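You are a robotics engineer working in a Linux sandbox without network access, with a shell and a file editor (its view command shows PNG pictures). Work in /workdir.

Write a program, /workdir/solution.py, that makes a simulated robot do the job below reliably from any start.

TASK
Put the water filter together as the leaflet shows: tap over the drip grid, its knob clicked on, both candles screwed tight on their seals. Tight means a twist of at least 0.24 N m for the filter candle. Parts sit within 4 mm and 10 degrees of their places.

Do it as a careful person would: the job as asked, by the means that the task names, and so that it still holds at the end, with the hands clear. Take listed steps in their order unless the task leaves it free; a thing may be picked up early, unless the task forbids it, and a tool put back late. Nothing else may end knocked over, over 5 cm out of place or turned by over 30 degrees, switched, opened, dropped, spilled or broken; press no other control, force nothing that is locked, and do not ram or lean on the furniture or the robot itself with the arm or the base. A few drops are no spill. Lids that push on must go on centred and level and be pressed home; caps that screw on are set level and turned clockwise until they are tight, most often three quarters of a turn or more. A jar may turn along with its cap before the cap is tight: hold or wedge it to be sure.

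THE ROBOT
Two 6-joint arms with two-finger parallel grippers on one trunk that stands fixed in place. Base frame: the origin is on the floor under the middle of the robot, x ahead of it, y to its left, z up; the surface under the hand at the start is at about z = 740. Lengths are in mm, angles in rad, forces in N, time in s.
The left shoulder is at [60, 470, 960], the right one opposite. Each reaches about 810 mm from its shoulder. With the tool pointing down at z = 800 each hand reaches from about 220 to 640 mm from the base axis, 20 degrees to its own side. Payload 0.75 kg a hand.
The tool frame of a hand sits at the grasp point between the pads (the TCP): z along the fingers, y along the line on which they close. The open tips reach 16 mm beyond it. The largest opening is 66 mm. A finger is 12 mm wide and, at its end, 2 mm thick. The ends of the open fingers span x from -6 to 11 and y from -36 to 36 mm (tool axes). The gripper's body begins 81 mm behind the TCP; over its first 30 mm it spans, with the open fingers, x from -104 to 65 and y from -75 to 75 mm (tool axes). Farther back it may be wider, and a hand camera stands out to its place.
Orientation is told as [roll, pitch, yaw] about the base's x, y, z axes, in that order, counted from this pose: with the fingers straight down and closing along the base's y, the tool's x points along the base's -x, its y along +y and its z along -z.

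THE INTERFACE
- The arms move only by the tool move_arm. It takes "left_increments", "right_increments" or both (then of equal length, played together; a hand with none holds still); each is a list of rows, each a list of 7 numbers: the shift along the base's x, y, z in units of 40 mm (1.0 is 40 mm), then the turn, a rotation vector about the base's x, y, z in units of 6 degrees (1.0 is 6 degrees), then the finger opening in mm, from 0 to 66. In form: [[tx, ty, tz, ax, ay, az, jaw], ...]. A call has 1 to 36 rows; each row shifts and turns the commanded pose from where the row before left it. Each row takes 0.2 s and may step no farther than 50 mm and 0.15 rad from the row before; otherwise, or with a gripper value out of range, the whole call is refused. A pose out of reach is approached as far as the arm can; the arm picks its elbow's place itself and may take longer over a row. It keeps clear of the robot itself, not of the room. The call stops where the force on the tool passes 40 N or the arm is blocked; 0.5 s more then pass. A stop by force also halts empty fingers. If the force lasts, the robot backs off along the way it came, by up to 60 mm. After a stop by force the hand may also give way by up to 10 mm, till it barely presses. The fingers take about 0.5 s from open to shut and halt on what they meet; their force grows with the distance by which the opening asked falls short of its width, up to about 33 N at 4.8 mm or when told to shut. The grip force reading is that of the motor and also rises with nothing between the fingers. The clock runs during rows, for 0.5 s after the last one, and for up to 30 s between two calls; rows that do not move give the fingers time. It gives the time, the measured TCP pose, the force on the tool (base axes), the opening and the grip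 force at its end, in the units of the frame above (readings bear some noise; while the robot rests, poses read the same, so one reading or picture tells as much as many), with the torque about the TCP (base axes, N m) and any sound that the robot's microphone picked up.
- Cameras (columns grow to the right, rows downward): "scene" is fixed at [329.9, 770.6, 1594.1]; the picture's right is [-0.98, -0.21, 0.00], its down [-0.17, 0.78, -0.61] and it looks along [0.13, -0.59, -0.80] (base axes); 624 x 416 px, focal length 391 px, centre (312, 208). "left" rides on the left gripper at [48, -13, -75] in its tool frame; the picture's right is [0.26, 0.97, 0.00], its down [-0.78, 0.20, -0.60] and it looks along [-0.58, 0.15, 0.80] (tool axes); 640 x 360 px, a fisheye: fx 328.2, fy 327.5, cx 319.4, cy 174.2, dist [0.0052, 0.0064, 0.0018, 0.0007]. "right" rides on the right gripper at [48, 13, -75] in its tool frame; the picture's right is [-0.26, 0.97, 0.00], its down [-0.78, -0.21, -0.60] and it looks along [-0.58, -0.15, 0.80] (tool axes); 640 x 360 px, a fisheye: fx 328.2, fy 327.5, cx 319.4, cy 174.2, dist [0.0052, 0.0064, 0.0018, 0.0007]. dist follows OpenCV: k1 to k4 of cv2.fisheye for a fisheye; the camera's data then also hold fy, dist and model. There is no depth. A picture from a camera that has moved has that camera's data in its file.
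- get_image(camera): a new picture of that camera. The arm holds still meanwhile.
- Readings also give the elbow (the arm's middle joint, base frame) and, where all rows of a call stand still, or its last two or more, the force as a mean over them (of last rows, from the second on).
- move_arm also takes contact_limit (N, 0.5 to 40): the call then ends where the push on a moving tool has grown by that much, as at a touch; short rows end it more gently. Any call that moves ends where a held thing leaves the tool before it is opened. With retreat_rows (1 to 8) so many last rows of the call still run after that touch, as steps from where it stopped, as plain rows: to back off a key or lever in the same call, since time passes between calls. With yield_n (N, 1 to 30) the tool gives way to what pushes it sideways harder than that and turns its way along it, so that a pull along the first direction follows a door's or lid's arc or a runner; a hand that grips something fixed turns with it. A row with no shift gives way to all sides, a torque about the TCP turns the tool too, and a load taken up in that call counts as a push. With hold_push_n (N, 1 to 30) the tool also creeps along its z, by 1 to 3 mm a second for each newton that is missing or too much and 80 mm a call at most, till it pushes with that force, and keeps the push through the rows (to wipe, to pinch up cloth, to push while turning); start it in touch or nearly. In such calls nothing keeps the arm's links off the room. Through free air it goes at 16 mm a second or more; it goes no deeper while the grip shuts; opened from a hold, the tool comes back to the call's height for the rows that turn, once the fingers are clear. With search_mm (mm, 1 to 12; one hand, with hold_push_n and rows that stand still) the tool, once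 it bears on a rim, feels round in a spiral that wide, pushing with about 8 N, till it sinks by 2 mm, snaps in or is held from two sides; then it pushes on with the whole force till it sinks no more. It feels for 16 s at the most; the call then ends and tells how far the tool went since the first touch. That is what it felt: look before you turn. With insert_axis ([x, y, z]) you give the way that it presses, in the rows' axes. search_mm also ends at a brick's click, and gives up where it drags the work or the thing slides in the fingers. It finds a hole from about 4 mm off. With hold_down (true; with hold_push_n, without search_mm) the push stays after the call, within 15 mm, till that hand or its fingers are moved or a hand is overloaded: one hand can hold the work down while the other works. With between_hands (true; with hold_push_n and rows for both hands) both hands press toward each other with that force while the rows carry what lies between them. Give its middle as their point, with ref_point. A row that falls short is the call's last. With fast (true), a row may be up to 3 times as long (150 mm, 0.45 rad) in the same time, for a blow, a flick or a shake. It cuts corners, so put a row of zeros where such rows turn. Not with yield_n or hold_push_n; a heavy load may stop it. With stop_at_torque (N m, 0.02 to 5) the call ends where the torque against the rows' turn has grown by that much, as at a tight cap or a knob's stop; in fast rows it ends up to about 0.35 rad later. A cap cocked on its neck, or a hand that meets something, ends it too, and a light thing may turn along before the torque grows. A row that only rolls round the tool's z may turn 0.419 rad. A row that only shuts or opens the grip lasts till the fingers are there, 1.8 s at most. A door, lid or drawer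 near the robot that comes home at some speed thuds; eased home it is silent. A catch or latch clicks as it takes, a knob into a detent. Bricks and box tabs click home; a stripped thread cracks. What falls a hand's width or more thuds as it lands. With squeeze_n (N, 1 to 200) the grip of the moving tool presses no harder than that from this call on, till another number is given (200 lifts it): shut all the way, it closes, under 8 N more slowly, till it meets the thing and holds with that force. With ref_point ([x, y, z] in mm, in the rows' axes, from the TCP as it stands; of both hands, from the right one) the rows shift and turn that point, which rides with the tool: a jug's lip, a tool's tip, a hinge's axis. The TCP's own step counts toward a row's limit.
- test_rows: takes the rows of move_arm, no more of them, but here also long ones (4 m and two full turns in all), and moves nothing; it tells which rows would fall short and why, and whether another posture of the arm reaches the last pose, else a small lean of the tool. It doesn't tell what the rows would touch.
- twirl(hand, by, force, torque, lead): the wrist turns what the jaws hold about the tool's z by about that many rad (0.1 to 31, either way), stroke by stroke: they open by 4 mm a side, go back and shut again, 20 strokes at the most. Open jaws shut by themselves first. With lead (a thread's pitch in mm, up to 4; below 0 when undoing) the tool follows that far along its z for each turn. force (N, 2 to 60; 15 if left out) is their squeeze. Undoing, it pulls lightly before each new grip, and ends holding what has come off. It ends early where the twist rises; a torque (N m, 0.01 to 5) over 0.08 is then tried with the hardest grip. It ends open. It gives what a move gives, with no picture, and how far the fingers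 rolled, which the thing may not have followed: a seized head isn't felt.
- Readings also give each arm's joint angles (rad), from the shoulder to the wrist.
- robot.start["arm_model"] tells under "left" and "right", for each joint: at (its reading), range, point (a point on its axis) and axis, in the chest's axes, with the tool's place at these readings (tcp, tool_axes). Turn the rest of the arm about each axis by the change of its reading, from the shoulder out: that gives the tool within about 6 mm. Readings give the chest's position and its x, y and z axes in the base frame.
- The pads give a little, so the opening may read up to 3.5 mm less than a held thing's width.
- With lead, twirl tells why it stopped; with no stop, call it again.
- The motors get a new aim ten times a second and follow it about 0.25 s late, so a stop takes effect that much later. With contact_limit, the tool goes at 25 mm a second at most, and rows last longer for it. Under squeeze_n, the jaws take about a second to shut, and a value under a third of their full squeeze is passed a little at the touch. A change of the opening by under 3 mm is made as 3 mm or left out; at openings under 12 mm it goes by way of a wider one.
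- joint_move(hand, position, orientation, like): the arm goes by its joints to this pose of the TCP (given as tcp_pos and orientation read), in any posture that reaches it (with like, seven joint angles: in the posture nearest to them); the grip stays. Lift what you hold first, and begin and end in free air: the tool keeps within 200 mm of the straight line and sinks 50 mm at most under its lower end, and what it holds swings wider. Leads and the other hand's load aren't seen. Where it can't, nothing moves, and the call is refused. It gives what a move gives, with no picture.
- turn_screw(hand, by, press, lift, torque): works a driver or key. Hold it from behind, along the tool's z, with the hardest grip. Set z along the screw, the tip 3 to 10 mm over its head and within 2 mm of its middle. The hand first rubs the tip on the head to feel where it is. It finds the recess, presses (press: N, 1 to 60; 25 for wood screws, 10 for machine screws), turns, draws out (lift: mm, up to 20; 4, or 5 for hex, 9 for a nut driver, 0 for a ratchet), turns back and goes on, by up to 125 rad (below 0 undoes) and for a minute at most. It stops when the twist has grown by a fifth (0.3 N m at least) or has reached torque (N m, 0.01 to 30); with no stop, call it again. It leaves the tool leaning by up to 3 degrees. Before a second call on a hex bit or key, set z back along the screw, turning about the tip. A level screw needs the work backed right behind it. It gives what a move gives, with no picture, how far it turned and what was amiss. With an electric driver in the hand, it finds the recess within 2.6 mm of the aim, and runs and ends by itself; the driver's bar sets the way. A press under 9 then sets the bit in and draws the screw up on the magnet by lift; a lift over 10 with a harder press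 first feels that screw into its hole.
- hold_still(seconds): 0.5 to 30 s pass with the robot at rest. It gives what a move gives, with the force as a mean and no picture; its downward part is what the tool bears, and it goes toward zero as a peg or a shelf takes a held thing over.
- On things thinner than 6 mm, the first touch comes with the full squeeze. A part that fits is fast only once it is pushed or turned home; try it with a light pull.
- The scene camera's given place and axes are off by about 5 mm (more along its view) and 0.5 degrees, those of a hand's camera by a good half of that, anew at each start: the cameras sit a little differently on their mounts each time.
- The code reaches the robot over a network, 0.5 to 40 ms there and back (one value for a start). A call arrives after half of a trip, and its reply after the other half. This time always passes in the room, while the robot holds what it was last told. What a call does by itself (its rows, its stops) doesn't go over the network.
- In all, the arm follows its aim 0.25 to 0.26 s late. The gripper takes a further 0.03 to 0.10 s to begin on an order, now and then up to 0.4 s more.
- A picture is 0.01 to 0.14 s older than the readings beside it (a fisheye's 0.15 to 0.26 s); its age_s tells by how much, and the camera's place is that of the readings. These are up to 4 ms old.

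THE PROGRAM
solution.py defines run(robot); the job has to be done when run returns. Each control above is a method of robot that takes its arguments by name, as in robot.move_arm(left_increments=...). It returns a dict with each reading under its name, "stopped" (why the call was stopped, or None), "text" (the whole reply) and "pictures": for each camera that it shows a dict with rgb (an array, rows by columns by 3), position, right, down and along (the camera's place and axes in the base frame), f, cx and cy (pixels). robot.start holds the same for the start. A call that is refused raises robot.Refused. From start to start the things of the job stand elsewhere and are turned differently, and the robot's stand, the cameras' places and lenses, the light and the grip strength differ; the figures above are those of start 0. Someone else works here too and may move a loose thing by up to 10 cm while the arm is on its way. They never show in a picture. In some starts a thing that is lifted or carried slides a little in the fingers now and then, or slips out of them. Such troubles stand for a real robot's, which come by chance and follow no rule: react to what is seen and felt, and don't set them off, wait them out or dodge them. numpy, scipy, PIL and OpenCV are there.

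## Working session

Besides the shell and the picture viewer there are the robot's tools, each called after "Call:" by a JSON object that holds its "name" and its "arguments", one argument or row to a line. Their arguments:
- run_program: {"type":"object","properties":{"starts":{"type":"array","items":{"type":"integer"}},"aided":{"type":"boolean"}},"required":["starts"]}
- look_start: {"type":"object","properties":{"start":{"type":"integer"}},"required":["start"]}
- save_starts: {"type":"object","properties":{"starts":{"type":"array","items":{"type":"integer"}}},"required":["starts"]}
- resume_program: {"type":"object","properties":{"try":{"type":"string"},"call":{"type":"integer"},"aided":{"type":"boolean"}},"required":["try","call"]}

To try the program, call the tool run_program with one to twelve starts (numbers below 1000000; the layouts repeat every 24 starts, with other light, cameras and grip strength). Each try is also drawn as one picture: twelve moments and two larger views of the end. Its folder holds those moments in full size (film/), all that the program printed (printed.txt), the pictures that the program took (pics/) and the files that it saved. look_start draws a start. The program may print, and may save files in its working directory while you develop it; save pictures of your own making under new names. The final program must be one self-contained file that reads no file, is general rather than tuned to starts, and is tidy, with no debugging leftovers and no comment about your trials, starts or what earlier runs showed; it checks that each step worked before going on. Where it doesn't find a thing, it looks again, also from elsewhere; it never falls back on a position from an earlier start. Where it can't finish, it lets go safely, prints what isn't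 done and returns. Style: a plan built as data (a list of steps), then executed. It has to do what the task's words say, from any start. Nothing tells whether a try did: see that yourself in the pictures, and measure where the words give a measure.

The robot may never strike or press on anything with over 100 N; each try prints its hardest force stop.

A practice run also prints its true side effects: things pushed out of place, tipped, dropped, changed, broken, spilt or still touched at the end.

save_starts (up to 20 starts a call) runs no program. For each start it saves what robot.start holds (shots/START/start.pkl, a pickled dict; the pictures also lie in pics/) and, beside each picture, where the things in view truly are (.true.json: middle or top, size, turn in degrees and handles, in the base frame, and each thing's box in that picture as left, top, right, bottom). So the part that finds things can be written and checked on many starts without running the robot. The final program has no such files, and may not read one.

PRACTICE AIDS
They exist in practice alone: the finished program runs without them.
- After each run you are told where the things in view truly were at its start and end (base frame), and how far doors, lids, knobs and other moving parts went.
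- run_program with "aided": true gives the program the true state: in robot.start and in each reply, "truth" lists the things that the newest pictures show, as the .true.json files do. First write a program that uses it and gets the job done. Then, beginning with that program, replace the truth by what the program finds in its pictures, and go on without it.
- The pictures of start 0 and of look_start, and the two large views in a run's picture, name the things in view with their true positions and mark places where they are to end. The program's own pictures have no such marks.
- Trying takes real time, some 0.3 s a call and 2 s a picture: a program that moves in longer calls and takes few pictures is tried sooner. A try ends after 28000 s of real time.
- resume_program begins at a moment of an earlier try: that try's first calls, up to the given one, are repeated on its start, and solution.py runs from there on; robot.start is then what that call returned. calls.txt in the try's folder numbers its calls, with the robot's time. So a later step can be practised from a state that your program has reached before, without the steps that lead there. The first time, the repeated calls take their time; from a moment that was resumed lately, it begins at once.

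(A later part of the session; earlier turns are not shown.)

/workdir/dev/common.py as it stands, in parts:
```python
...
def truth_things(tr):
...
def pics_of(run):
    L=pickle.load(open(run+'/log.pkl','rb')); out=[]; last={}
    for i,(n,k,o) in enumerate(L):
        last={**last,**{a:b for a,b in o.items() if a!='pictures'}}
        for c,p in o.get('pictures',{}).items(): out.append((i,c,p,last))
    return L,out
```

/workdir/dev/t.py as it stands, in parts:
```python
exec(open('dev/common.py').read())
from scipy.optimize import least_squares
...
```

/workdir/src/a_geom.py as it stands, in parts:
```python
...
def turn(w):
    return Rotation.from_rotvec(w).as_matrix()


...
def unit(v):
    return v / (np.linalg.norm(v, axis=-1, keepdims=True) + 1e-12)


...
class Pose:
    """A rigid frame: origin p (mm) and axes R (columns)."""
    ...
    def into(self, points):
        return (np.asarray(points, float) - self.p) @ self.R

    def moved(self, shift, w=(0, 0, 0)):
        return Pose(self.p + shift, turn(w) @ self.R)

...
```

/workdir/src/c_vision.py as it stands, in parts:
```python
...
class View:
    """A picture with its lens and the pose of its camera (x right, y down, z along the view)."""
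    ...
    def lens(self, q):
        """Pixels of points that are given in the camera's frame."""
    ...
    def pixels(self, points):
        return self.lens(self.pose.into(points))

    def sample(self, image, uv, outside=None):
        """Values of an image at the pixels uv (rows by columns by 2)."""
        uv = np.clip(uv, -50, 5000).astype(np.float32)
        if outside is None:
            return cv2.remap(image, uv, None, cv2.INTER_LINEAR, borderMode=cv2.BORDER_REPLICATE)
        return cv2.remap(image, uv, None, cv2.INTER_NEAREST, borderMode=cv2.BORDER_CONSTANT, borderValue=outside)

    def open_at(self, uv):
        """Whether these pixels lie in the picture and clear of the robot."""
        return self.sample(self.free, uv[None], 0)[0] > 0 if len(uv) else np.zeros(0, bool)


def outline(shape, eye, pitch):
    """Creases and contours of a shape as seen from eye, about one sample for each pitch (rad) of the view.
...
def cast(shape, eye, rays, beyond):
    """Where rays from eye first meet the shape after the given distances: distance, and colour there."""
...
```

```bash
cd /workdir; cat >> dev/common.py <<'E'
def mount0(s):
    a=np.array([-0.577,0.153*s,0.802]); r=np.array([0.2565*s,0.9666,0]); R=np.column_stack([r,np.cross(a,r),a])
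    return Pose([48,-13.2*s,-74],Rotation.from_matrix(R).as_matrix())
SIDE={'left':1.,'right':-1.}
E
cat > dev/fing.py <<'E'
exec(open('dev/common.py').read())
from scipy.optimize import least_squares
from scipy.sparse import lil_matrix
data=[]
for s in range(3):
    L,ps=pics_of(f'runs/007_start{s}')
    for h in SIDE:
        for p in [p for p in ps if p[1]==h][-7:-1]: data.append(((s,h),View(p[2]),p[3][h+'_width']))
for s in range(3,40):
    d=pickle.load(open(f'shots/{s}/start.pkl','rb'))
    for h in SIDE: data.append(((s,h),View(d['pictures'][h]),d[h+'_width']))
keys=sorted(set(d[0] for d in data)); 
G0=np.array([[6,0,16],[-6,0,16],[-18,0,-40],[6,2,16],[17,25,-37]],float)
LINES=[(0,1,4,0.25,0.75),(1,2,14,0.08,0.75),(3,4,14,0.08,0.85)]
def pts(G,w):
    P=[];T=[]
    for s in (-1,1):
        for a,b,n,t0,t1 in LINES:
            t=np.linspace(t0,t1,n)[:,None]; P.append((G[a]+t*(G[b]-G[a])+[0,w/2,0])*[1,s,1]); T.append(np.tile(unit(G[b]-G[a])*[1,s,1]*s*(1 if a<3 else -1),(n,1)))
    return np.vstack(P),np.vstack(T)
def cam(h,m): return mount0(SIDE[h]).moved(m[:3],m[3:]/100)
x=np.r_[G0.ravel(),np.zeros(6*len(keys)),0]
def geo(x,w):
    G=x[:15].reshape(5,3).copy(); return pts(G,w*(1+x[-1]/100))
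for it,Ls in enumerate((22,16,8,4,3)):
    M=[]
    for key,v,w in data:
        k=keys.index(key); v.pose=cam(key[1],x[15+6*k:21+6*k]); P,T=geo(x,w)
        uv=v.pixels(P); t=unit(v.pixels(P+T*.1)-uv); n=np.c_[t[:,1],-t[:,0]]
        o=np.arange(-Ls-2,Ls+3)
        pr=np.mean([v.sample(v.rgb,uv[:,None]+o[None,:,None]*n[:,None]+j*t[:,None]) for j in(-2,0,2)],0).mean(2)
        g=(pr[:,2:]-pr[:,:-2]); 
        if it==0 and key==keys[0]: print(g.max(1),g.min(1))
        i=g[:,1:-1].argmax(1)+1; r=np.arange(len(g)); a,b,c=g[r,i-1],g[r,i],g[r,i+1]
        off=o[1:-1][i]+np.clip(0.5*(a-c)/(a-2*b+c-1e-9),-1,1)
        ok=(b>12)&v.open_at(uv+n*8)&v.open_at(uv-n*8)
        M.append((k,key[1],v,w,uv+n*off[:,None],n,ok))
    def res(x):
        out=[]
        for k,h,v,w,m,n,ok in M:
            P,T=geo(x,w); out.append(((v.lens(cam(h,x[15+6*k:21+6*k]).into(P))-m)*n).sum(1)*ok)
        mm=x[15:-1].reshape(-1,6)
        G=x[:15].reshape(5,3)
        return np.r_[np.concatenate(out),(mm/[1.5,1.5,1.5,.35,.35,.35]).ravel()*0.4,(x[:15]-G0.ravel())*0.02,(G[2,2]+40),(G[4,2]+37),G[3,2]-G[0,2],x[-1]*.1]
    n1=len(M[0][4]); S=lil_matrix((len(res(x)),len(x))); S[:,:15]=1; S[:,-1]=1
    for j,m in enumerate(M): S[j*n1:(j+1)*n1,15+6*m[0]:21+6*m[0]]=1
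    for j in range(6*len(keys)): S[len(M)*n1+j,15+j]=1
    r=least_squares(res,x,loss='soft_l1',f_scale=0.5,jac_sparsity=S,max_nfev=25,x_scale='jac'); x=r.x
    print(it,np.median(np.abs(r.fun[r.fun!=0])),x[:15],x[-1])
mm=x[15:-1].reshape(-1,6); print(mm[:10]); print(mm.mean(0),mm.std(0)); print(mm[0::2].mean(0),mm[1::2].mean(0))
print(np.round(np.median(r.fun[:36*n1].reshape(6,6,-1),0),1)[:,::2])
E
python3 dev/fing.py
```

```text
[58.63 51.1   8.62 32.69 19.32 11.24 63.81 20.95 23.82 43.82 42.85 60.93 32.43 10.02  2.24  3.38  2.77  3.13 20.53  3.99 16.09 72.09 62.36 20.07 83.65 15.05  2.04 12.07  8.3   3.76  3.26  3.64  4.5   7.97  2.32  1.94
  2.2   2.22 20.51 19.63 18.05 18.52  2.66  2.32  1.62  3.05  4.06  3.24  3.88  2.03  6.26  6.42  7.32  8.23  7.85  7.32  4.37  2.77  2.41  2.62  3.01  2.1   3.77  6.53] [-100.12  -99.39  -97.65  -75.88  -54.05  -66.63  -83.98  -75.75 -108.99  -91.17 -105.42 -110.55 -103.32 -101.77  -82.98  -64.63  -26.94   -7.59  -67.29  -89.91  -95.87  -96.46 -102.21 -102.42  -89.31  -96.94  -97.35
 -100.66  -76.81  -80.11  -80.6   -84.24  -44.42  -55.11  -60.35  -56.57  -59.13  -61.21  -60.31  -62.79  -59.62  -59.47  -59.03  -55.9   -50.92  -40.72  -44.31  -36.07  -24.28  -29.43  -57.87  -61.56  -66.82  -69.05
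  -68.97  -65.44  -65.59  -64.96  -66.85  -68.75  -69.92  -68.34  -63.77  -68.11]
[18.6  21.69 18.9  13.15 23.87 14.71 52.78  3.06 34.72 40.13 41.04 47.38 47.04  6.12  2.04  2.58  2.22  2.14 19.11 40.65 29.16  2.27  2.38  3.4   1.21 19.78 49.9  26.42  7.78  3.91  2.28  1.99  6.53  3.7   4.59  3.26
  2.21  3.61 17.72 18.35 18.21 20.42  7.37  3.33  4.95  4.73  1.63  2.07  4.12  3.88  6.58  5.74  7.55  8.65  6.    6.08  3.42  4.92  2.43  2.46  2.31  3.16  2.67  9.52] [-86.65 -91.44 -51.11 -58.21 -74.95 -79.51 -49.88 -63.4  -87.4  -78.9  -51.93 -87.6  -71.42 -40.04  -5.86  -1.62  -1.64  -2.88 -22.85 -51.49 -61.6  -86.62 -88.17 -89.42 -60.04 -55.97 -42.39 -88.51 -55.05 -92.48 -72.41
 -77.55 -32.43 -38.42 -46.81 -45.49 -53.83 -54.59 -47.66 -51.41 -56.02 -49.75 -50.39 -47.23 -46.61 -43.24 -31.4  -25.88 -25.84 -31.03 -56.39 -57.53 -55.46 -60.38 -60.2  -61.87 -63.09 -62.24 -59.54 -60.93 -61.1  -64.42
 -60.15 -62.99]
[28.73 21.94 21.77 46.92 72.09 13.31 54.18  8.84 49.08 74.45 34.09 49.16 53.54  9.78  8.3   7.72 14.43 20.66 15.67 21.71  9.95 14.05 38.14 27.76  3.24  2.46 14.07 19.62 23.31  7.04 10.29  2.53 10.87  2.35  1.48  2.1
  5.98  6.82 20.53 20.65 19.5  20.2  20.34  1.94  1.85  2.01  1.74  1.53  2.11  4.66 20.09 14.9   8.72  6.36  6.47  7.4   3.67  4.62  2.29  2.17  3.05  3.42  3.16  7.37] [-82.83 -78.01 -49.72 -46.88 -49.67 -84.88 -85.28 -80.49 -44.81 -41.92 -46.53 -52.37 -58.27  -3.88  -1.85  -1.84  -2.35  -1.91 -23.71 -85.48 -85.94 -85.72 -25.02 -51.68 -84.3  -86.44 -91.78 -85.25 -71.84 -69.05 -92.73
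 -77.56 -26.47 -27.13 -30.46 -25.52 -39.23 -43.92 -52.69 -50.18 -48.87 -50.06 -50.92 -47.61 -45.06 -30.67 -29.32 -31.41 -30.18 -33.04 -49.81 -61.67 -62.78 -58.62 -60.84 -66.38 -65.8  -65.22 -61.92 -65.21 -65.79 -68.48
 -63.26 -66.4 ]
[39.43 28.93 45.94 63.47 69.26 23.03 66.99 26.5  45.34 79.21 40.29 26.86 43.11 20.23 10.31  7.72 13.93 18.44 30.72 34.86 23.06 29.53  4.15  3.58  1.97 54.25 59.52 12.41 11.92  1.84  9.75 29.76  9.09  3.7   2.19  2.34
  2.45  2.61 20.11 19.12 17.65 18.72 19.38 17.62  2.78  3.57  4.48  4.39  2.62  9.03  4.11  3.62 10.1  10.19  6.38  6.44  3.9   4.25  2.17  2.2   1.98  2.6   3.46  7.04] [-42.25 -46.19 -77.67 -43.38 -80.11 -77.44 -64.05 -80.95 -79.71 -82.07 -53.07 -39.38 -52.33 -29.5   -6.83  -2.45  -1.55  -1.55 -42.22 -45.67 -45.59 -63.94 -88.83 -91.   -89.86 -58.11 -85.37 -93.98 -53.48 -91.79 -90.39
 -98.85 -26.45 -24.22 -28.85 -21.93 -20.5  -22.27 -27.4  -42.78 -43.1  -43.08 -46.99 -47.96 -34.43 -33.94 -40.28 -33.24 -40.12 -38.46 -36.56 -45.24 -62.97 -65.59 -64.25 -60.65 -65.75 -67.3  -62.55 -65.41 -69.47 -69.5
 -65.94 -65.18]
[36.21 27.18 34.31 70.18 69.04 74.67 69.99 57.13 41.5  46.91 45.64 49.16 51.93 46.29 26.01 21.43  7.59  2.67 28.98 26.31 36.97 33.16 24.52  4.98  7.92  1.24  2.32 10.03  7.    1.58 18.61 14.31  9.39  8.6   2.43  1.88
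  1.85  4.93 16.47 16.84 15.08 15.64 14.15 14.73 15.86  1.58  2.05  2.31  4.02 10.94  3.03  3.44  6.42 10.64 12.68  8.37  7.39  3.28  3.68  3.29  2.23  3.53  2.26  5.92] [-49.47 -49.32 -55.18 -72.97 -68.81 -66.83 -84.98 -81.2  -45.57 -79.98 -41.91 -26.18 -39.68 -22.85  -5.6   -2.8   -4.65  -3.2  -23.35 -23.6  -19.34 -43.72 -43.47 -33.   -62.72 -54.97 -54.37 -45.35 -51.26 -82.02 -88.35
 -81.88 -31.98 -33.14 -24.5  -63.5  -72.17 -66.9  -64.96 -47.38 -46.2  -45.64 -49.35 -51.38 -51.98 -41.13 -30.24 -33.91 -41.35 -42.38 -38.7  -38.88 -45.83 -53.81 -61.09 -61.54 -62.43 -63.88 -64.29 -60.61 -65.98 -66.77
 -67.14 -66.82]
[14.98 10.41 16.43 16.57 14.91 12.85 11.12 29.69 82.18 90.85 95.79 86.86 85.08 74.51 49.52 25.18 33.08 36.17  1.9   2.4   5.03 14.48 34.75 17.98  9.1  34.52 15.74 17.77  5.27  2.74 16.67  2.24  9.15 13.14  9.55 12.12
  9.27  7.58  7.58 26.77 79.86 93.28 86.29 86.9  50.65 44.29 11.6  11.68  1.86  6.    4.19  3.46  5.06  6.62  7.89 10.78 10.52  9.34  2.26  2.26  2.31  3.13  2.72  9.14] [ -9.15 -13.14  -9.55 -12.12  -9.27  -7.58  -7.58 -26.77 -79.86 -93.28 -86.29 -86.9  -50.65 -44.29 -11.6  -11.68  -1.86  -6.   -34.05 -52.7  -56.62 -56.91 -60.38 -60.15 -58.6  -93.67 -96.43 -82.79 -51.59 -36.01 -80.8
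 -87.57 -14.98 -10.41 -16.43 -16.57 -14.91 -12.85 -11.12 -29.69 -82.18 -90.85 -95.79 -86.86 -85.08 -74.51 -49.52 -25.18 -33.08 -36.17 -35.94 -39.29 -49.01 -46.84 -46.77 -63.11 -64.93 -63.32 -68.18 -65.54 -70.39 -70.99
 -71.2  -69.75]
0 2.613300418950697 [ 24.36  -1.8   16.25  -6.84  -0.7   19.04 -19.58  -0.25 -39.75   6.45   2.14  16.41  17.46  25.91 -36.14] -0.6803645885944509
1 2.490121437061153 [ 47.51  -1.91  14.38  -7.51  -1.63  21.42 -18.56  -0.02 -42.88   6.87   1.74  16.35  17.73  25.77 -36.03] -0.7095272627952016
2 1.4517959249065266 [ 82.57  -2.54  10.6   -6.67  -2.27  22.9  -19.57   0.18 -47.39   8.57   4.72  10.95  18.53  25.2  -37.07] -0.8442178219667277
3 0.8186051559392229 [ 59.64  -2.17   5.71  -2.52  -2.08  15.15 -11.24  -0.3  -40.27  11.92   3.72   5.91  19.84  22.71 -37.13] -8.916031500776503
4 0.7776491750082645 [ 58.51  -1.19  -3.98   4.81  -1.82   5.07  -3.25   0.   -40.15  16.61   4.37  -3.9   22.66  18.66 -37.17] -21.1806158230095
[[-5.16 -3.56  4.05 -8.1  -0.33 -0.16]
 [-5.54  0.88  1.85  5.43  5.23 -0.95]
 [-0.05  2.42 -9.93 -1.38  2.26 -2.26]
 [-3.38 -6.47  8.88 -0.83  0.4   5.35]
 [-1.85  2.35 -1.93  0.67  0.01  2.02]
 [-0.06 -2.24 21.28 -0.28  1.46  0.4 ]
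 [ 1.23  2.08 -5.69  2.08  0.14 -0.26]
 [-0.84 -0.87 -0.87  0.23 -0.05 -0.05]
 [-1.45  4.66 -7.    0.07 -0.67 -0.31]
 [-3.28 -2.69 -1.16  0.06 -0.08  0.03]]
[ 0.56  0.43  0.39  0.15 -0.02  0.06] [4.57 3.86 7.49 1.98 1.01 1.18]
[ 0.59  2.96 -1.67  0.36 -0.09 -0.09] [ 0.54 -2.09  2.44 -0.05  0.04  0.21]
[[ 0.   0.   0.   0.   0.   0.   0.   0.   0.   0.   0.   0.   0.   0.   0.   0.   0.   0.   0.   0.   0.   0.   0.   0.   0.   0.   0.   0.   0.   0.   0.   0. ]
 [ 0.   0.   0.   0.   0.   0.   0.   0.   0.   0.   0.   0.   0.   0.   0.   0.   0.   0.   0.   0.   0.   0.   0.   0.   0.   0.   0.   0.   0.   0.   0.   0. ]
 [ 0.   0.   0.   0.   0.   0.   0.   0.   0.   0.   0.   0.   0.   0.   0.   0.   0.   0.   0.   0.   0.   0.   0.   0.   0.   0.   0.   0.   0.   0.   0.   0. ]
 [ 0.   0.   0.   0.   0.   0.   0.   0.1  0.   0.   0.   0.   0.   0.   0.   0.   0.   0.   0.   0.   0.   0.   0.   0.   0.   0.   0.   0.   0.   0.   0.   0. ]
 [ 0.   0.  -0.1  0.   0.   0.   0.   0.   0.   0.   0.   0.   0.   0.   0.   0.   0.   0.   0.   0.   0.   0.   0.   0.   0.   0.   0.   0.   0.   0.   0.   0. ]
 [ 0.   0.   0.   0.   0.   0.   0.   0.   0.   0.   0.   0.   0.   0.   0.   0.   0.   0.   0.   0.   0.   0.   0.  -0.1  0.1  0.   0.   0.   0.   0.   0.   0. ]]
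```

```bash
cd /workdir; sed -i 's/n=np.c_\[t\[:,1\],-t\[:,0\]\]/n=-np.c_[t[:,1],-t[:,0]]/; /if it==0 and key/d' dev/fing.py; python3 dev/fing.py
```

```text
0 0.18556715709770177 [ -1.49  -0.4   17.69  -4.94   0.43  14.83 -21.5    5.06 -32.48   6.25   2.17  16.36  17.27  24.45 -36.88] 0.6152927520256204
1 0.10103037194059172 [ -2.9    0.25  16.6   -3.1   -0.08  17.88 -23.93   5.75 -40.24   7.11   2.55  16.23  17.98  24.74 -36.81] 0.7671643208802904
2 0.08038285071777818 [ -3.83  -2.72  20.39  -2.91   0.39  11.86 -21.62   5.52 -40.05   7.6    0.07  20.3   19.23  24.27 -37.  ] -0.8479261986958098
3 0.0848583049222455 [  0.43  -4.2   23.05  -0.86   0.23  10.99 -19.31   5.32 -39.99   7.98  -2.1   22.85  20.12  23.27 -37.01] -3.2266178264854335
4 0.08531325424239378 [  1.25  -3.77  19.12   1.67  -0.17  13.17 -17.31   5.04 -39.59   9.21  -1.61  19.05  20.59  22.19 -36.88] -5.277920857557112
[[ 3.11  4.85 -0.39 -0.67  0.2   0.17]
 [ 0.57 -2.04  1.32 -0.66  0.13 -0.07]
 [-0.45  4.63  0.53  0.33 -0.08  0.33]
 [-1.36 -0.64  2.52  0.02 -0.43 -0.69]
 [ 1.58 -0.1  -2.03 -0.14 -0.08 -0.1 ]
 [-2.48 -2.65 -1.35 -0.35 -0.11  0.18]
 [ 1.36  2.47  1.1  -1.4  -0.49  0.18]
 [-0.44 -0.16 -0.18  0.14 -0.44 -0.05]
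 [-2.11  4.22  4.2  -0.3  -0.02 -0.56]
 [ 1.62 -1.05  0.99 -0.15  0.01  0.92]]
[-0.08  0.25 -0.24 -0.07  0.    0.08] [2.13 1.92 2.74 0.34 0.29 0.51]
[-0.01  1.22 -0.25 -0.23  0.   -0.1 ] [-0.16 -0.71 -0.22  0.09  0.    0.26]
[[ 0.   0.  -0.  -0.1 -0.   0.   0.  -0.  -0.1  0.  -0.1 -0.2 -0.1  0.   0.   0.2  0.   0.   0.   0.2  0.  -0.   0.  -0.2 -0.2  0.  -0.3 -0.  -0.   0.   0.   0.2]
 [ 0.   0.  -0.1 -0.1 -0.1 -0.1 -0.1 -0.1 -0.3  0.  -0.1 -0.1 -0.  -0.   0.   0.1  0.   0.  -0.1 -0.1 -0.1 -0.2 -0.1 -0.2 -0.2  0.  -0.1 -0.1 -0.  -0.   0.   0.1]
 [ 0.   0.  -0.   0.1  0.1  0.1  0.2  0.1  0.1  0.  -0.2 -0.1 -0.  -0.1 -0.1 -0.   0.   0.  -0.   0.   0.   0.   0.  -0.  -0.   0.  -0.2 -0.2 -0.2 -0.2 -0.1 -0.1]
 [ 0.   0.  -0.   0.   0.   0.3  0.1  0.1  0.1  0.  -0.2 -0.1 -0.2 -0.2 -0.1 -0.2  0.   0.  -0.   0.   0.1  0.   0.  -0.   0.   0.  -0.3 -0.3 -0.3 -0.3 -0.3 -0.4]
 [ 0.  -0.1 -0.1 -0.   0.2  0.3  0.3  0.3  0.5  0.8 -0.1 -0.3 -0.3 -0.4 -0.4 -0.4  0.  -0.1 -0.   0.1  0.2  0.3  0.2  0.3  0.4  0.1 -0.3 -0.4 -0.4 -0.4 -0.5 -0.6]
 [ 0.   0.   0.   0.   0.   0.   0.   0.   0.   2.3  1.6  1.6  1.7  1.6  1.9  1.9  0.   0.   0.   0.   0.   0.   0.   0.   0.   2.3  1.3  1.5  1.6  1.6  1.6  1.7]]
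```

```bash
cd /workdir; cat > dev/fing.py <<'E'
exec(open('dev/common.py').read())
data=[]
for s in range(3):
    L,ps=pics_of(f'runs/007_start{s}')
    for h in SIDE:
        for p in [p for p in ps if p[1]==h][-7:-2]: data.append(((s,h),View(p[2]),p[3][h+'_width']))
for s in range(3,40):
    d=pickle.load(open(f'shots/{s}/start.pkl','rb'))
    for h in SIDE: data.append(((s,h),View(d['pictures'][h]),d[h+'_width']))
keys=sorted(set(d[0] for d in data)); 
G0=np.array([[6,0,16],[-5,0,16],[-21.5,5,-37],[6,2,16],[17.3,24.5,-37]],float)
LINES=[(0,1,4,0.25,0.75),(1,2,16,0.06,0.9),(3,4,14,0.06,0.85)]
def pts(G,w):
    P=[];T=[]
    for s in (-1,1):
        for a,b,n,t0,t1 in LINES:
            t=np.linspace(t0,t1,n)[:,None]; P.append((G[a]+t*(G[b]-G[a])+[0,w/2,0])*[1,s,1]); T.append(np.tile(unit(G[b]-G[a])*[1,s,1]*s*(1 if a<3 else -1),(n,1)))
    return np.vstack(P),np.vstack(T)
def cam(h,m): return mount0(SIDE[h]).moved(m[:3],m[3:]/100)
g=np.zeros(10); mm=np.zeros((len(keys),6))
def Gof(g):
    G=G0.copy(); G[:2,1]+=g[0]; G[:2,2]+=g[1]; G[1,0]+=g[2]; G[2,:2]+=g[3:5]; G[3,:2]+=g[5:7]; G[4,:2]+=g[7:9]; G[0,0]=G[3,0]; G[3,2]=G[0,2]; return G
def geo(g,w): return pts(Gof(g),w*(1+g[9]/100))
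for it,Ls in enumerate((22,16,8,4,3,3)):
    M=[]
    for key,v,w in data:
        k=keys.index(key); v.pose=cam(key[1],mm[k]); P,T=geo(g,w)
        uv=v.pixels(P); t=unit(v.pixels(P+T*.1)-uv); n=-np.c_[t[:,1],-t[:,0]]
        o=np.arange(-Ls-2,Ls+3)
        pr=np.mean([v.sample(v.rgb,uv[:,None]+o[None,:,None]*n[:,None]+j*t[:,None]) for j in(-2,0,2)],0).mean(2)
        gr=(pr[:,2:]-pr[:,:-2]); 
        i=gr[:,1:-1].argmax(1)+1; r=np.arange(len(gr)); a,b,c=gr[r,i-1],gr[r,i],gr[r,i+1]
        off=o[1:-1][i]+np.clip(0.5*(a-c)/(a-2*b+c-1e-9),-1,1)
        ok=(b>12)&v.open_at(uv+n*8)&v.open_at(uv-n*8)
        M.append((k,key[1],v,w,uv+n*off[:,None],n,ok))
    for gn in range(6):
        N=10+6*len(keys); H=np.diag(np.r_[np.ones(9)*0.01,100,np.tile(1/np.array([1.5,1.5,1.5,.35,.35,.35])**2,len(keys))]); bb=H@np.r_[g,mm.ravel()]; RR=[]
        for k,h,v,w,m,n,ok in M:
            f=lambda y:((v.lens(cam(h,y[10:]).into(geo(y[:10],w)[0]))-m)*n).sum(1)*ok
            y=np.r_[g,mm[k]]; r=f(y); J=np.array([(f(y+1e-3*e)-r)/1e-3 for e in np.eye(16)]).T
            sc=max(0.3,Ls/4/(gn+1)); wt=1/(1+(r/sc)**2)/sc**2; ix=np.r_[0:10,10+6*k:16+6*k]
            H[np.ix_(ix,ix)]+=J.T@(J*wt[:,None]); bb[ix]+=J.T@(wt*r); RR.append(r)
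        d=-np.linalg.solve(H,bb); g+=d[:10]; mm+=d[10:].reshape(-1,6)
    RR=np.array(RR); print(it,np.median(np.abs(RR[RR!=0])),Gof(g).ravel(),g[9])
print(mm[:10]); print(mm.mean(0),mm.std(0)); print(mm[0::2].mean(0),mm[1::2].mean(0))
print(np.round(np.median(RR[:30].reshape(6,5,-1),0),1)[:,::2]); print(np.sqrt(np.diag(np.linalg.inv(H)))[[*range(16),*range(100,106)]])
pickle.dump(dict(zip(keys,mm)),open('dev/mounts.pkl','wb'))
E
python3 dev/fing.py
```

```text
0 0.14239535482787868 [  8.39  -0.    16.96  -1.53  -0.    16.96 -20.99   5.39 -37.     8.39   2.33  16.96  19.32  25.16 -37.  ] -0.02875843921899489
1 0.08530493096828416 [  8.4   -0.04  17.05  -1.36  -0.04  17.05 -20.96   5.38 -37.     8.4    2.27  17.05  19.28  25.43 -37.  ] -0.03277202652784977
2 0.06777662637191254 [  8.41  -0.06  17.    -1.33  -0.06  17.   -20.94   5.38 -37.     8.41   2.28  17.    19.28  25.46 -37.  ] -0.03446347790932684
3 0.06414412133545823 [  8.41  -0.06  16.97  -1.31  -0.06  16.97 -20.94   5.38 -37.     8.41   2.29  16.97  19.27  25.46 -37.  ] -0.0356485597000348
4 0.06412655563207172 [  8.41  -0.06  16.97  -1.31  -0.06  16.97 -20.93   5.38 -37.     8.41   2.29  16.97  19.27  25.46 -37.  ] -0.03633094727381691
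5 0.06390107083043398 [  8.41  -0.06  16.97  -1.31  -0.06  16.97 -20.93   5.38 -37.     8.41   2.29  16.97  19.27  25.46 -37.  ] -0.036292333347225716
[[ 3.48  4.21 -0.07 -0.88  0.05  0.17]
 [ 0.77 -1.27  1.63 -0.4   0.07 -0.15]
 [-0.38  3.87  0.94 -0.01 -0.17  0.27]
 [-1.35  0.26  2.95  0.32 -0.45 -0.73]
 [ 1.84 -0.96 -1.82 -0.36 -0.19 -0.01]
 [-2.47 -1.89 -1.32 -0.11 -0.2   0.13]
 [ 1.55  2.17  1.39 -1.2  -0.51  0.41]
 [-0.38  0.41 -0.02  0.07 -0.45 -0.23]
 [-2.08  3.93  4.67 -0.15 -0.17 -0.39]
 [ 1.8  -0.73  1.28 -0.35  0.03  0.66]]
[-0.    0.21 -0.   -0.07 -0.    0.02] [2.25 1.73 2.71 0.34 0.27 0.29]
[ 0.06  0.6  -0.05 -0.24 -0.01  0.01] [-0.07 -0.19  0.05  0.1   0.    0.03]
[[-0.   0.   0.1  0.1  0.1  0.1  0.1  0.1 -0.   0.  -0.1 -0.2 -0.1 -0.1 -0.1 -0.1 -0.   0.1  0.1  0.   0.1  0.1  0.1  0.1 -0.  -0.   0.  -0.2 -0.1 -0.1 -0.1 -0.1 -0.1 -0. ]
 [-0.  -0.1 -0.1 -0.  -0.  -0.1 -0.  -0.1 -0.1 -0.1 -0.  -0.   0.  -0.   0.   0.   0.  -0.1 -0.1 -0.2 -0.  -0.1 -0.1 -0.1 -0.2 -0.1  0.  -0.  -0.   0.  -0.   0.   0.   0. ]
 [ 0.  -0.   0.1  0.   0.   0.1  0.1  0.   0.1  0.1 -0.   0.   0.  -0.   0.  -0.  -0.   0.1  0.1 -0.   0.   0.   0.1  0.   0.   0.   0.  -0.  -0.  -0.  -0.1 -0.  -0.  -0. ]
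 [-0.2 -0.1 -0.  -0.  -0.   0.1  0.   0.   0.   0.   0.   0.1  0.1  0.1  0.1  0.1  0.   0.  -0.1 -0.1  0.  -0.1 -0.   0.  -0.   0.   0.   0.   0.1  0.1  0.1  0.1 -0.  -0.1]
 [-0.1 -0.2 -0.1  0.  -0.1  0.3  0.1 -0.   0.3  0.1  0.2  0.1  0.1  0.1  0.1  0.   0.1  0.1  0.  -0.   0.   0.1  0.1  0.1  0.2  0.4  0.1  0.2  0.1  0.2  0.1  0.1  0.1 -0.1]]
[0.01 0.19 0.18 0.2  0.02 0.18 0.06 0.17 0.1  0.1  0.17 0.07 0.18 0.06 0.07 0.05 0.18 0.15 0.19 0.12 0.11 0.09]
```

```bash
cd /workdir; cat >> src/c_vision.py <<'E'


Edges = namedtuple("Edges", "points uv normal inside outside source")


def edges_of(view, bodies, index, pitch=0.013):
    """The visible edge samples of bodies[index], with the colours to expect on either side of them."""
    shape, pose = bodies[index]
    eye = view.pose.p
    o = outline(shape, pose.into(eye), pitch)
    o = o[view.open_at(view.pixels(pose.out(o[:, :3])))]
    points = pose.out(o[:, :3])
    depth = np.linalg.norm(points - eye, axis=1)
    rays = (points - eye) / depth[:, None]
    uv = view.pixels(points)
    tangent = unit(view.pixels(pose.out(o[:, :3] + 0.1 * o[:, 3:6])) - uv)
    normal = np.column_stack([-tangent[:, 1], tangent[:, 0]])
    normal *= np.where(((view.pixels(pose.out(o[:, :3] + 0.1 * o[:, 6:9])) - uv) * normal).sum(1) < 0, -1, 1)[:, None]
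    seen, back, behind = np.ones(len(o), bool), np.full(len(o), np.inf), np.tile(np.array(WOOD, float), (len(o), 1))
    for other, place in bodies if len(o) else ():
        start, ways = place.into(eye), rays @ place.R
        if (np.linalg.norm(np.cross(ways, start - 50 * UP), axis=1) > 175).all():
            continue
        seen &= cast(other, start, ways, 0 * depth)[0] > depth - 1.5
        t, colour = cast(other, start, ways, depth + 1.5)
        behind[t < back], back = colour[t < back], np.minimum(back, t)
    own = np.array([solid.colour for solid in shape], float)[o[:, 9].astype(int)]
    crease = np.isfinite(o[:, 12])
    inside = own * (0.7 + 0.3 * o[:, 11:12])
    outside = np.where(crease[:, None], own * (0.7 + 0.3 * np.nan_to_num(o[:, 12:13])), behind)
    return Edges(*(a[seen] for a in (o[:, :3], uv, normal, inside, outside, o[:, 9:11])))


def responses(view, e, span):
    """How well each place within span pixels across an edge sample looks like that edge, and the gradient there."""
    t = np.arange(-span - 2, span + 3)
    line = e.uv[:, None] + t[None, :, None] * e.normal[:, None]
    aside = e.normal[:, None, ::-1] * [-1.5, 1.5]
    p = sum(view.sample(view.rgb, line + k * aside) for k in (-1, 0, 1)) / 3
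    gradient = np.linalg.norm(p[:, 3:-1] - p[:, 1:-3], axis=2)
    strength = (gradient / (p[:, 2:-2].mean(2) + 25)) ** 2
    log = np.log(p + 10)
    seen, want = log[:, 4:] - log[:, :-4], (np.log(e.outside + 10) - np.log(e.inside + 10))[:, None]
    light, want_light = seen.mean(2), want.mean(2)
    hue, want_hue = seen - light[..., None], want - want_light[..., None]
    size = (want_hue ** 2).sum(2)
    agree = np.where(size > 0.02, np.clip((hue * want_hue).sum(2) / (0.25 * size + 1e-9), 0.02, 1),
                     np.exp(-(hue ** 2).sum(2) / 0.1))
    agree *= np.where((np.abs(want_light) > np.where(size > 0.02, 0.6, 0.15)) & (light * want_light < 0), 0.25, 1)
    free = view.sample(view.free, line[:, 2:-2], 0)
    return strength / (strength + 0.08 ** 2) * agree * free, gradient


def peaks(view, e, span, count=3):
    """The best candidates for each edge sample: offsets along its normal (pixels) and their strengths."""
    score, g = responses(view, e, span)
    a, b, c = g[:, :-2], g[:, 1:-1], g[:, 2:]
    score = np.where((b > a) & (b >= c), score[:, 1:-1], 0)
    offset = np.arange(1 - span, span) + np.clip(0.5 * (a - c) / (a - 2 * b + c - 1e-6), -0.5, 0.5)
    best = np.argsort(-score, axis=1)[:, :count]
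    return np.take_along_axis(offset, best, 1), np.take_along_axis(score, best, 1)


def likeliest(offsets, strengths, shift, sigma):
    """For edge samples now shifted so far: the residual towards their candidates, and its weight (0 to 1)."""
    r = offsets - shift[:, None]
    w = strengths * np.exp(-0.5 * (r / sigma) ** 2)
    total = w.sum(1)
    return (w * r).sum(1) / (total + 1e-9), total / (total + 0.15)


def twist_jacobian(view, q, normal):
    """How far points q (camera frame) move along their image normals for a shift and a turn in that frame."""
    uv = view.lens(q)
    g = np.column_stack([((view.lens(q + 0.01 * d) - uv) * normal).sum(1) / 0.01 for d in np.eye(3)])
    return np.hstack([g, np.cross(q, g)])


# ---------------------------------------------------------------- the fingers in a hand camera's picture

FINGER_EDGES = [((8.41, -0.06, 16.97), (-1.31, -0.06, 16.97), np.linspace(0.25, 0.75, 4), 1),
                ((-1.31, -0.06, 16.97), (-20.93, 5.38, -37.0), np.linspace(0.06, 0.9, 24), 1),
                ((8.41, 2.29, 16.97), (19.27, 25.46, -37.0), np.linspace(0.06, 0.85, 24), -1)]
FINGER_HULLS = [
    [(8.4, 0, 17), (-1.3, 0, 17), (8.4, 2.3, 17), (-21, 5.4, -37), (19.3, 5.4, -37), (19.3, 25.5, -37)],
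    [(-21, 5.4, -37), (19, 5.4, -37), (19, 25.5, -37), (-35, 9, -75), (18, 9, -75), (18, 33, -75)],
    [(15.5 + 10.5 * np.cos(a), y, -49 + 10.5 * np.sin(a)) for a in np.arange(12) * np.pi / 6 for y in (6, 31)]]


def finger_mask(view, mount, opening, margin=5):
    """1 where the picture is clear of the fingers."""
    mask = np.ones(view.rgb.shape[:2], np.uint8)
    for side in (-1, 1):
        for hull in FINGER_HULLS:
            corners = mount.into((np.array(hull, float) + [0, opening / 2, 0]) * [1, side, 1])
            flat = corners[:, :2] / np.maximum(corners[:, 2:], 1.0)
            ring = corners[cv2.convexHull(flat.astype(np.float32), returnPoints=False)[:, 0]]
            dense = np.vstack([np.linspace(a, b, 8) for a, b in zip(ring, np.roll(ring, -1, 0))])
            cv2.fillPoly(mask, [np.round(view.lens(dense)).astype(np.int32)], 0)
    return cv2.erode(mask, cv2.getStructuringElement(cv2.MORPH_ELLIPSE, (2 * margin + 1,) * 2))
E
cat > dev/calib.py <<'E'
exec(open('dev/common.py').read())
MM=pickle.load(open('dev/mounts.pkl','rb'))
def fit_cam(v,bodies,coarse=True,stages=((10,4),(6,2),(4,1.2),(3,0.8))):
    p0=v.pose
    if coarse:
        E=[edges_of(v,bodies,k,0.025) for k in range(len(bodies))]
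        E=[(e,b[1]) for e,b in zip(E,bodies) if len(e.uv)]
        S=np.vstack([responses(v,e,45)[0] for e,_ in E]); S=cv2.dilate(S,np.ones((1,3)))
        J=np.vstack([twist_jacobian(v,v.pose.into(p.out(e.points)),e.normal) for e,p in E])
        g=np.arange(-0.08,0.081,0.005); W=np.array([(a,b,c) for a in g for b in g for c in np.arange(-0.06,0.061,0.015)])
        sh=np.clip(np.round(W@J[:,3:].T).astype(int)+45,0,90)
        w=W[S[np.arange(len(S)),sh].sum(1).argmax()]
        v.pose=v.pose@Pose([0,0,0],turn(w)).inv()
    for span,sig in stages:
        E=[edges_of(v,bodies,k) for k in range(len(bodies))]
        E=[(k,e,bodies[k][1]) for k,e in enumerate(E) if len(e.uv)]
        pk=[peaks(v,e,span) for _,e,_ in E]; off=np.vstack([p[0] for p in pk]); st=np.vstack([p[1] for p in pk])
        P=np.vstack([p.out(e.points) for _,e,p in E]); uv=np.vstack([e.uv for _,e,_ in E]); n=np.vstack([e.normal for _,e,_ in E])
        for it in range(5):
            q=v.pose.into(P); r,w=likeliest(off,st,((v.lens(q)-uv)*n).sum(1),sig); J=twist_jacobian(v,q,n)
            H=J.T@(J*w[:,None])/sig**2+np.diag([1/100]*3+[100]*3); d=np.linalg.solve(H,J.T@(w*r)/sig**2)
            v.pose=v.pose@Pose(d[:3],turn(d[3:])).inv()
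    return w.mean(),np.sqrt((w*r*r).sum()/w.sum()),len(w),np.sqrt(np.diag(np.linalg.inv(H)))
def load(run,s):
    L,ps=pics_of(run); th=truth_things(L[0][2]['truth']); out=[]
    for i,c,p,last in ps:
        if c=='scene': continue
        v=View(p); m=MM[(s,c)]; mt=mount0(SIDE[c]).moved(m[:3],m[3:]/100)
        v.read=v.pose@mount0(SIDE[c]).inv(); v.mount=mt; v.pose=v.read@mt; v.free=finger_mask(v,mt,last[c+'_width']); v.hand=c; v.last={k:b for k,b in last.items() if k not in('truth','text')}; v.i=i; v.s=s; v.run=run
        v.raw=p['rgb']; out.append(v)
    return th,out
def show(v,th,s=1.5):
    bodies=[(SHAPES[k],p) for k,p in th]
    im=np.clip(cv2.resize(v.rgb[:,:,::-1],None,fx=s,fy=s,interpolation=cv2.INTER_CUBIC)*1.2,0,255).astype(np.uint8)
    for c in cv2.findContours(v.free,cv2.RETR_LIST,cv2.CHAIN_APPROX_NONE)[0]: cv2.polylines(im,[(c*s).astype(np.int32)],True,(255,0,255),1)
    for k in range(len(bodies)):
        e=edges_of(v,bodies,k)
        if not len(e.uv): continue
        r,w=likeliest(*peaks(v,e,3),0*e.uv[:,0],0.8)
        for (a,b),ww in zip(e.uv,w): cv2.circle(im,(int(round((a+.5)*s-.5)),int(round((b+.5)*s-.5))),1,(0,255,0) if ww>0.5 else (0,0,255),-1)
    return im
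E
cat > dev/t.py <<'E'
exec(open('dev/calib.py').read())
th,vs=load('runs/007_start0',0); bodies=[(SHAPES[k],p) for k,p in th]; ims=[]
for i in (0,1,2,6,43,48):
    v=vs[i]; t=time.time(); print(fit_cam(v,bodies),v.read.to(v.pose@v.mount.inv())*[1,1,1,57.3,57.3,57.3],time.time()-t); ims.append(show(v,th))
cv2.imwrite('dev/m.png',cv2.vconcat([cv2.hconcat(ims[i:i+2]) for i in (0,2,4)]))
E
python3 dev/t.py
```

```text
(np.float64(0.662224191173444), np.float64(0.5981189887876541), 731, array([0.44, 0.41, 0.18, 0.  , 0.  , 0.  ])) [ 5.89 -4.58  3.47 -1.14  0.67 -2.04] 0.7620465755462646
(np.float64(0.5344214523240273), np.float64(0.7424016970052677), 968, array([0.36, 0.47, 0.18, 0.  , 0.  , 0.  ])) [-1.04  3.85  2.29  1.09 -0.11  0.78] 0.7218353748321533
(np.float64(0.5535280974869602), np.float64(0.7034209022174597), 1123, array([0.29, 0.16, 0.11, 0.  , 0.  , 0.  ])) [-0.69  2.6   1.23  0.19  0.95  0.71] 0.864048957824707
(np.float64(0.5488936122441501), np.float64(0.6995248415576183), 1128, array([0.21, 0.22, 0.09, 0.  , 0.  , 0.  ])) [0.97 3.09 2.21 1.   0.55 0.68] 0.837369441986084
(np.float64(0.6489388918459787), np.float64(0.6908002977427192), 505, array([0.27, 0.36, 0.17, 0.  , 0.  , 0.  ])) [ 4.16 -2.76  1.26 -0.1   0.93 -1.84] 0.49170422554016113
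(np.float64(0.585757406083629), np.float64(0.6607295629784953), 898, array([0.22, 0.21, 0.1 , 0.  , 0.  , 0.  ])) [ 2.76 -1.8   1.11 -0.76  1.45 -1.86] 0.7070205211639404
```

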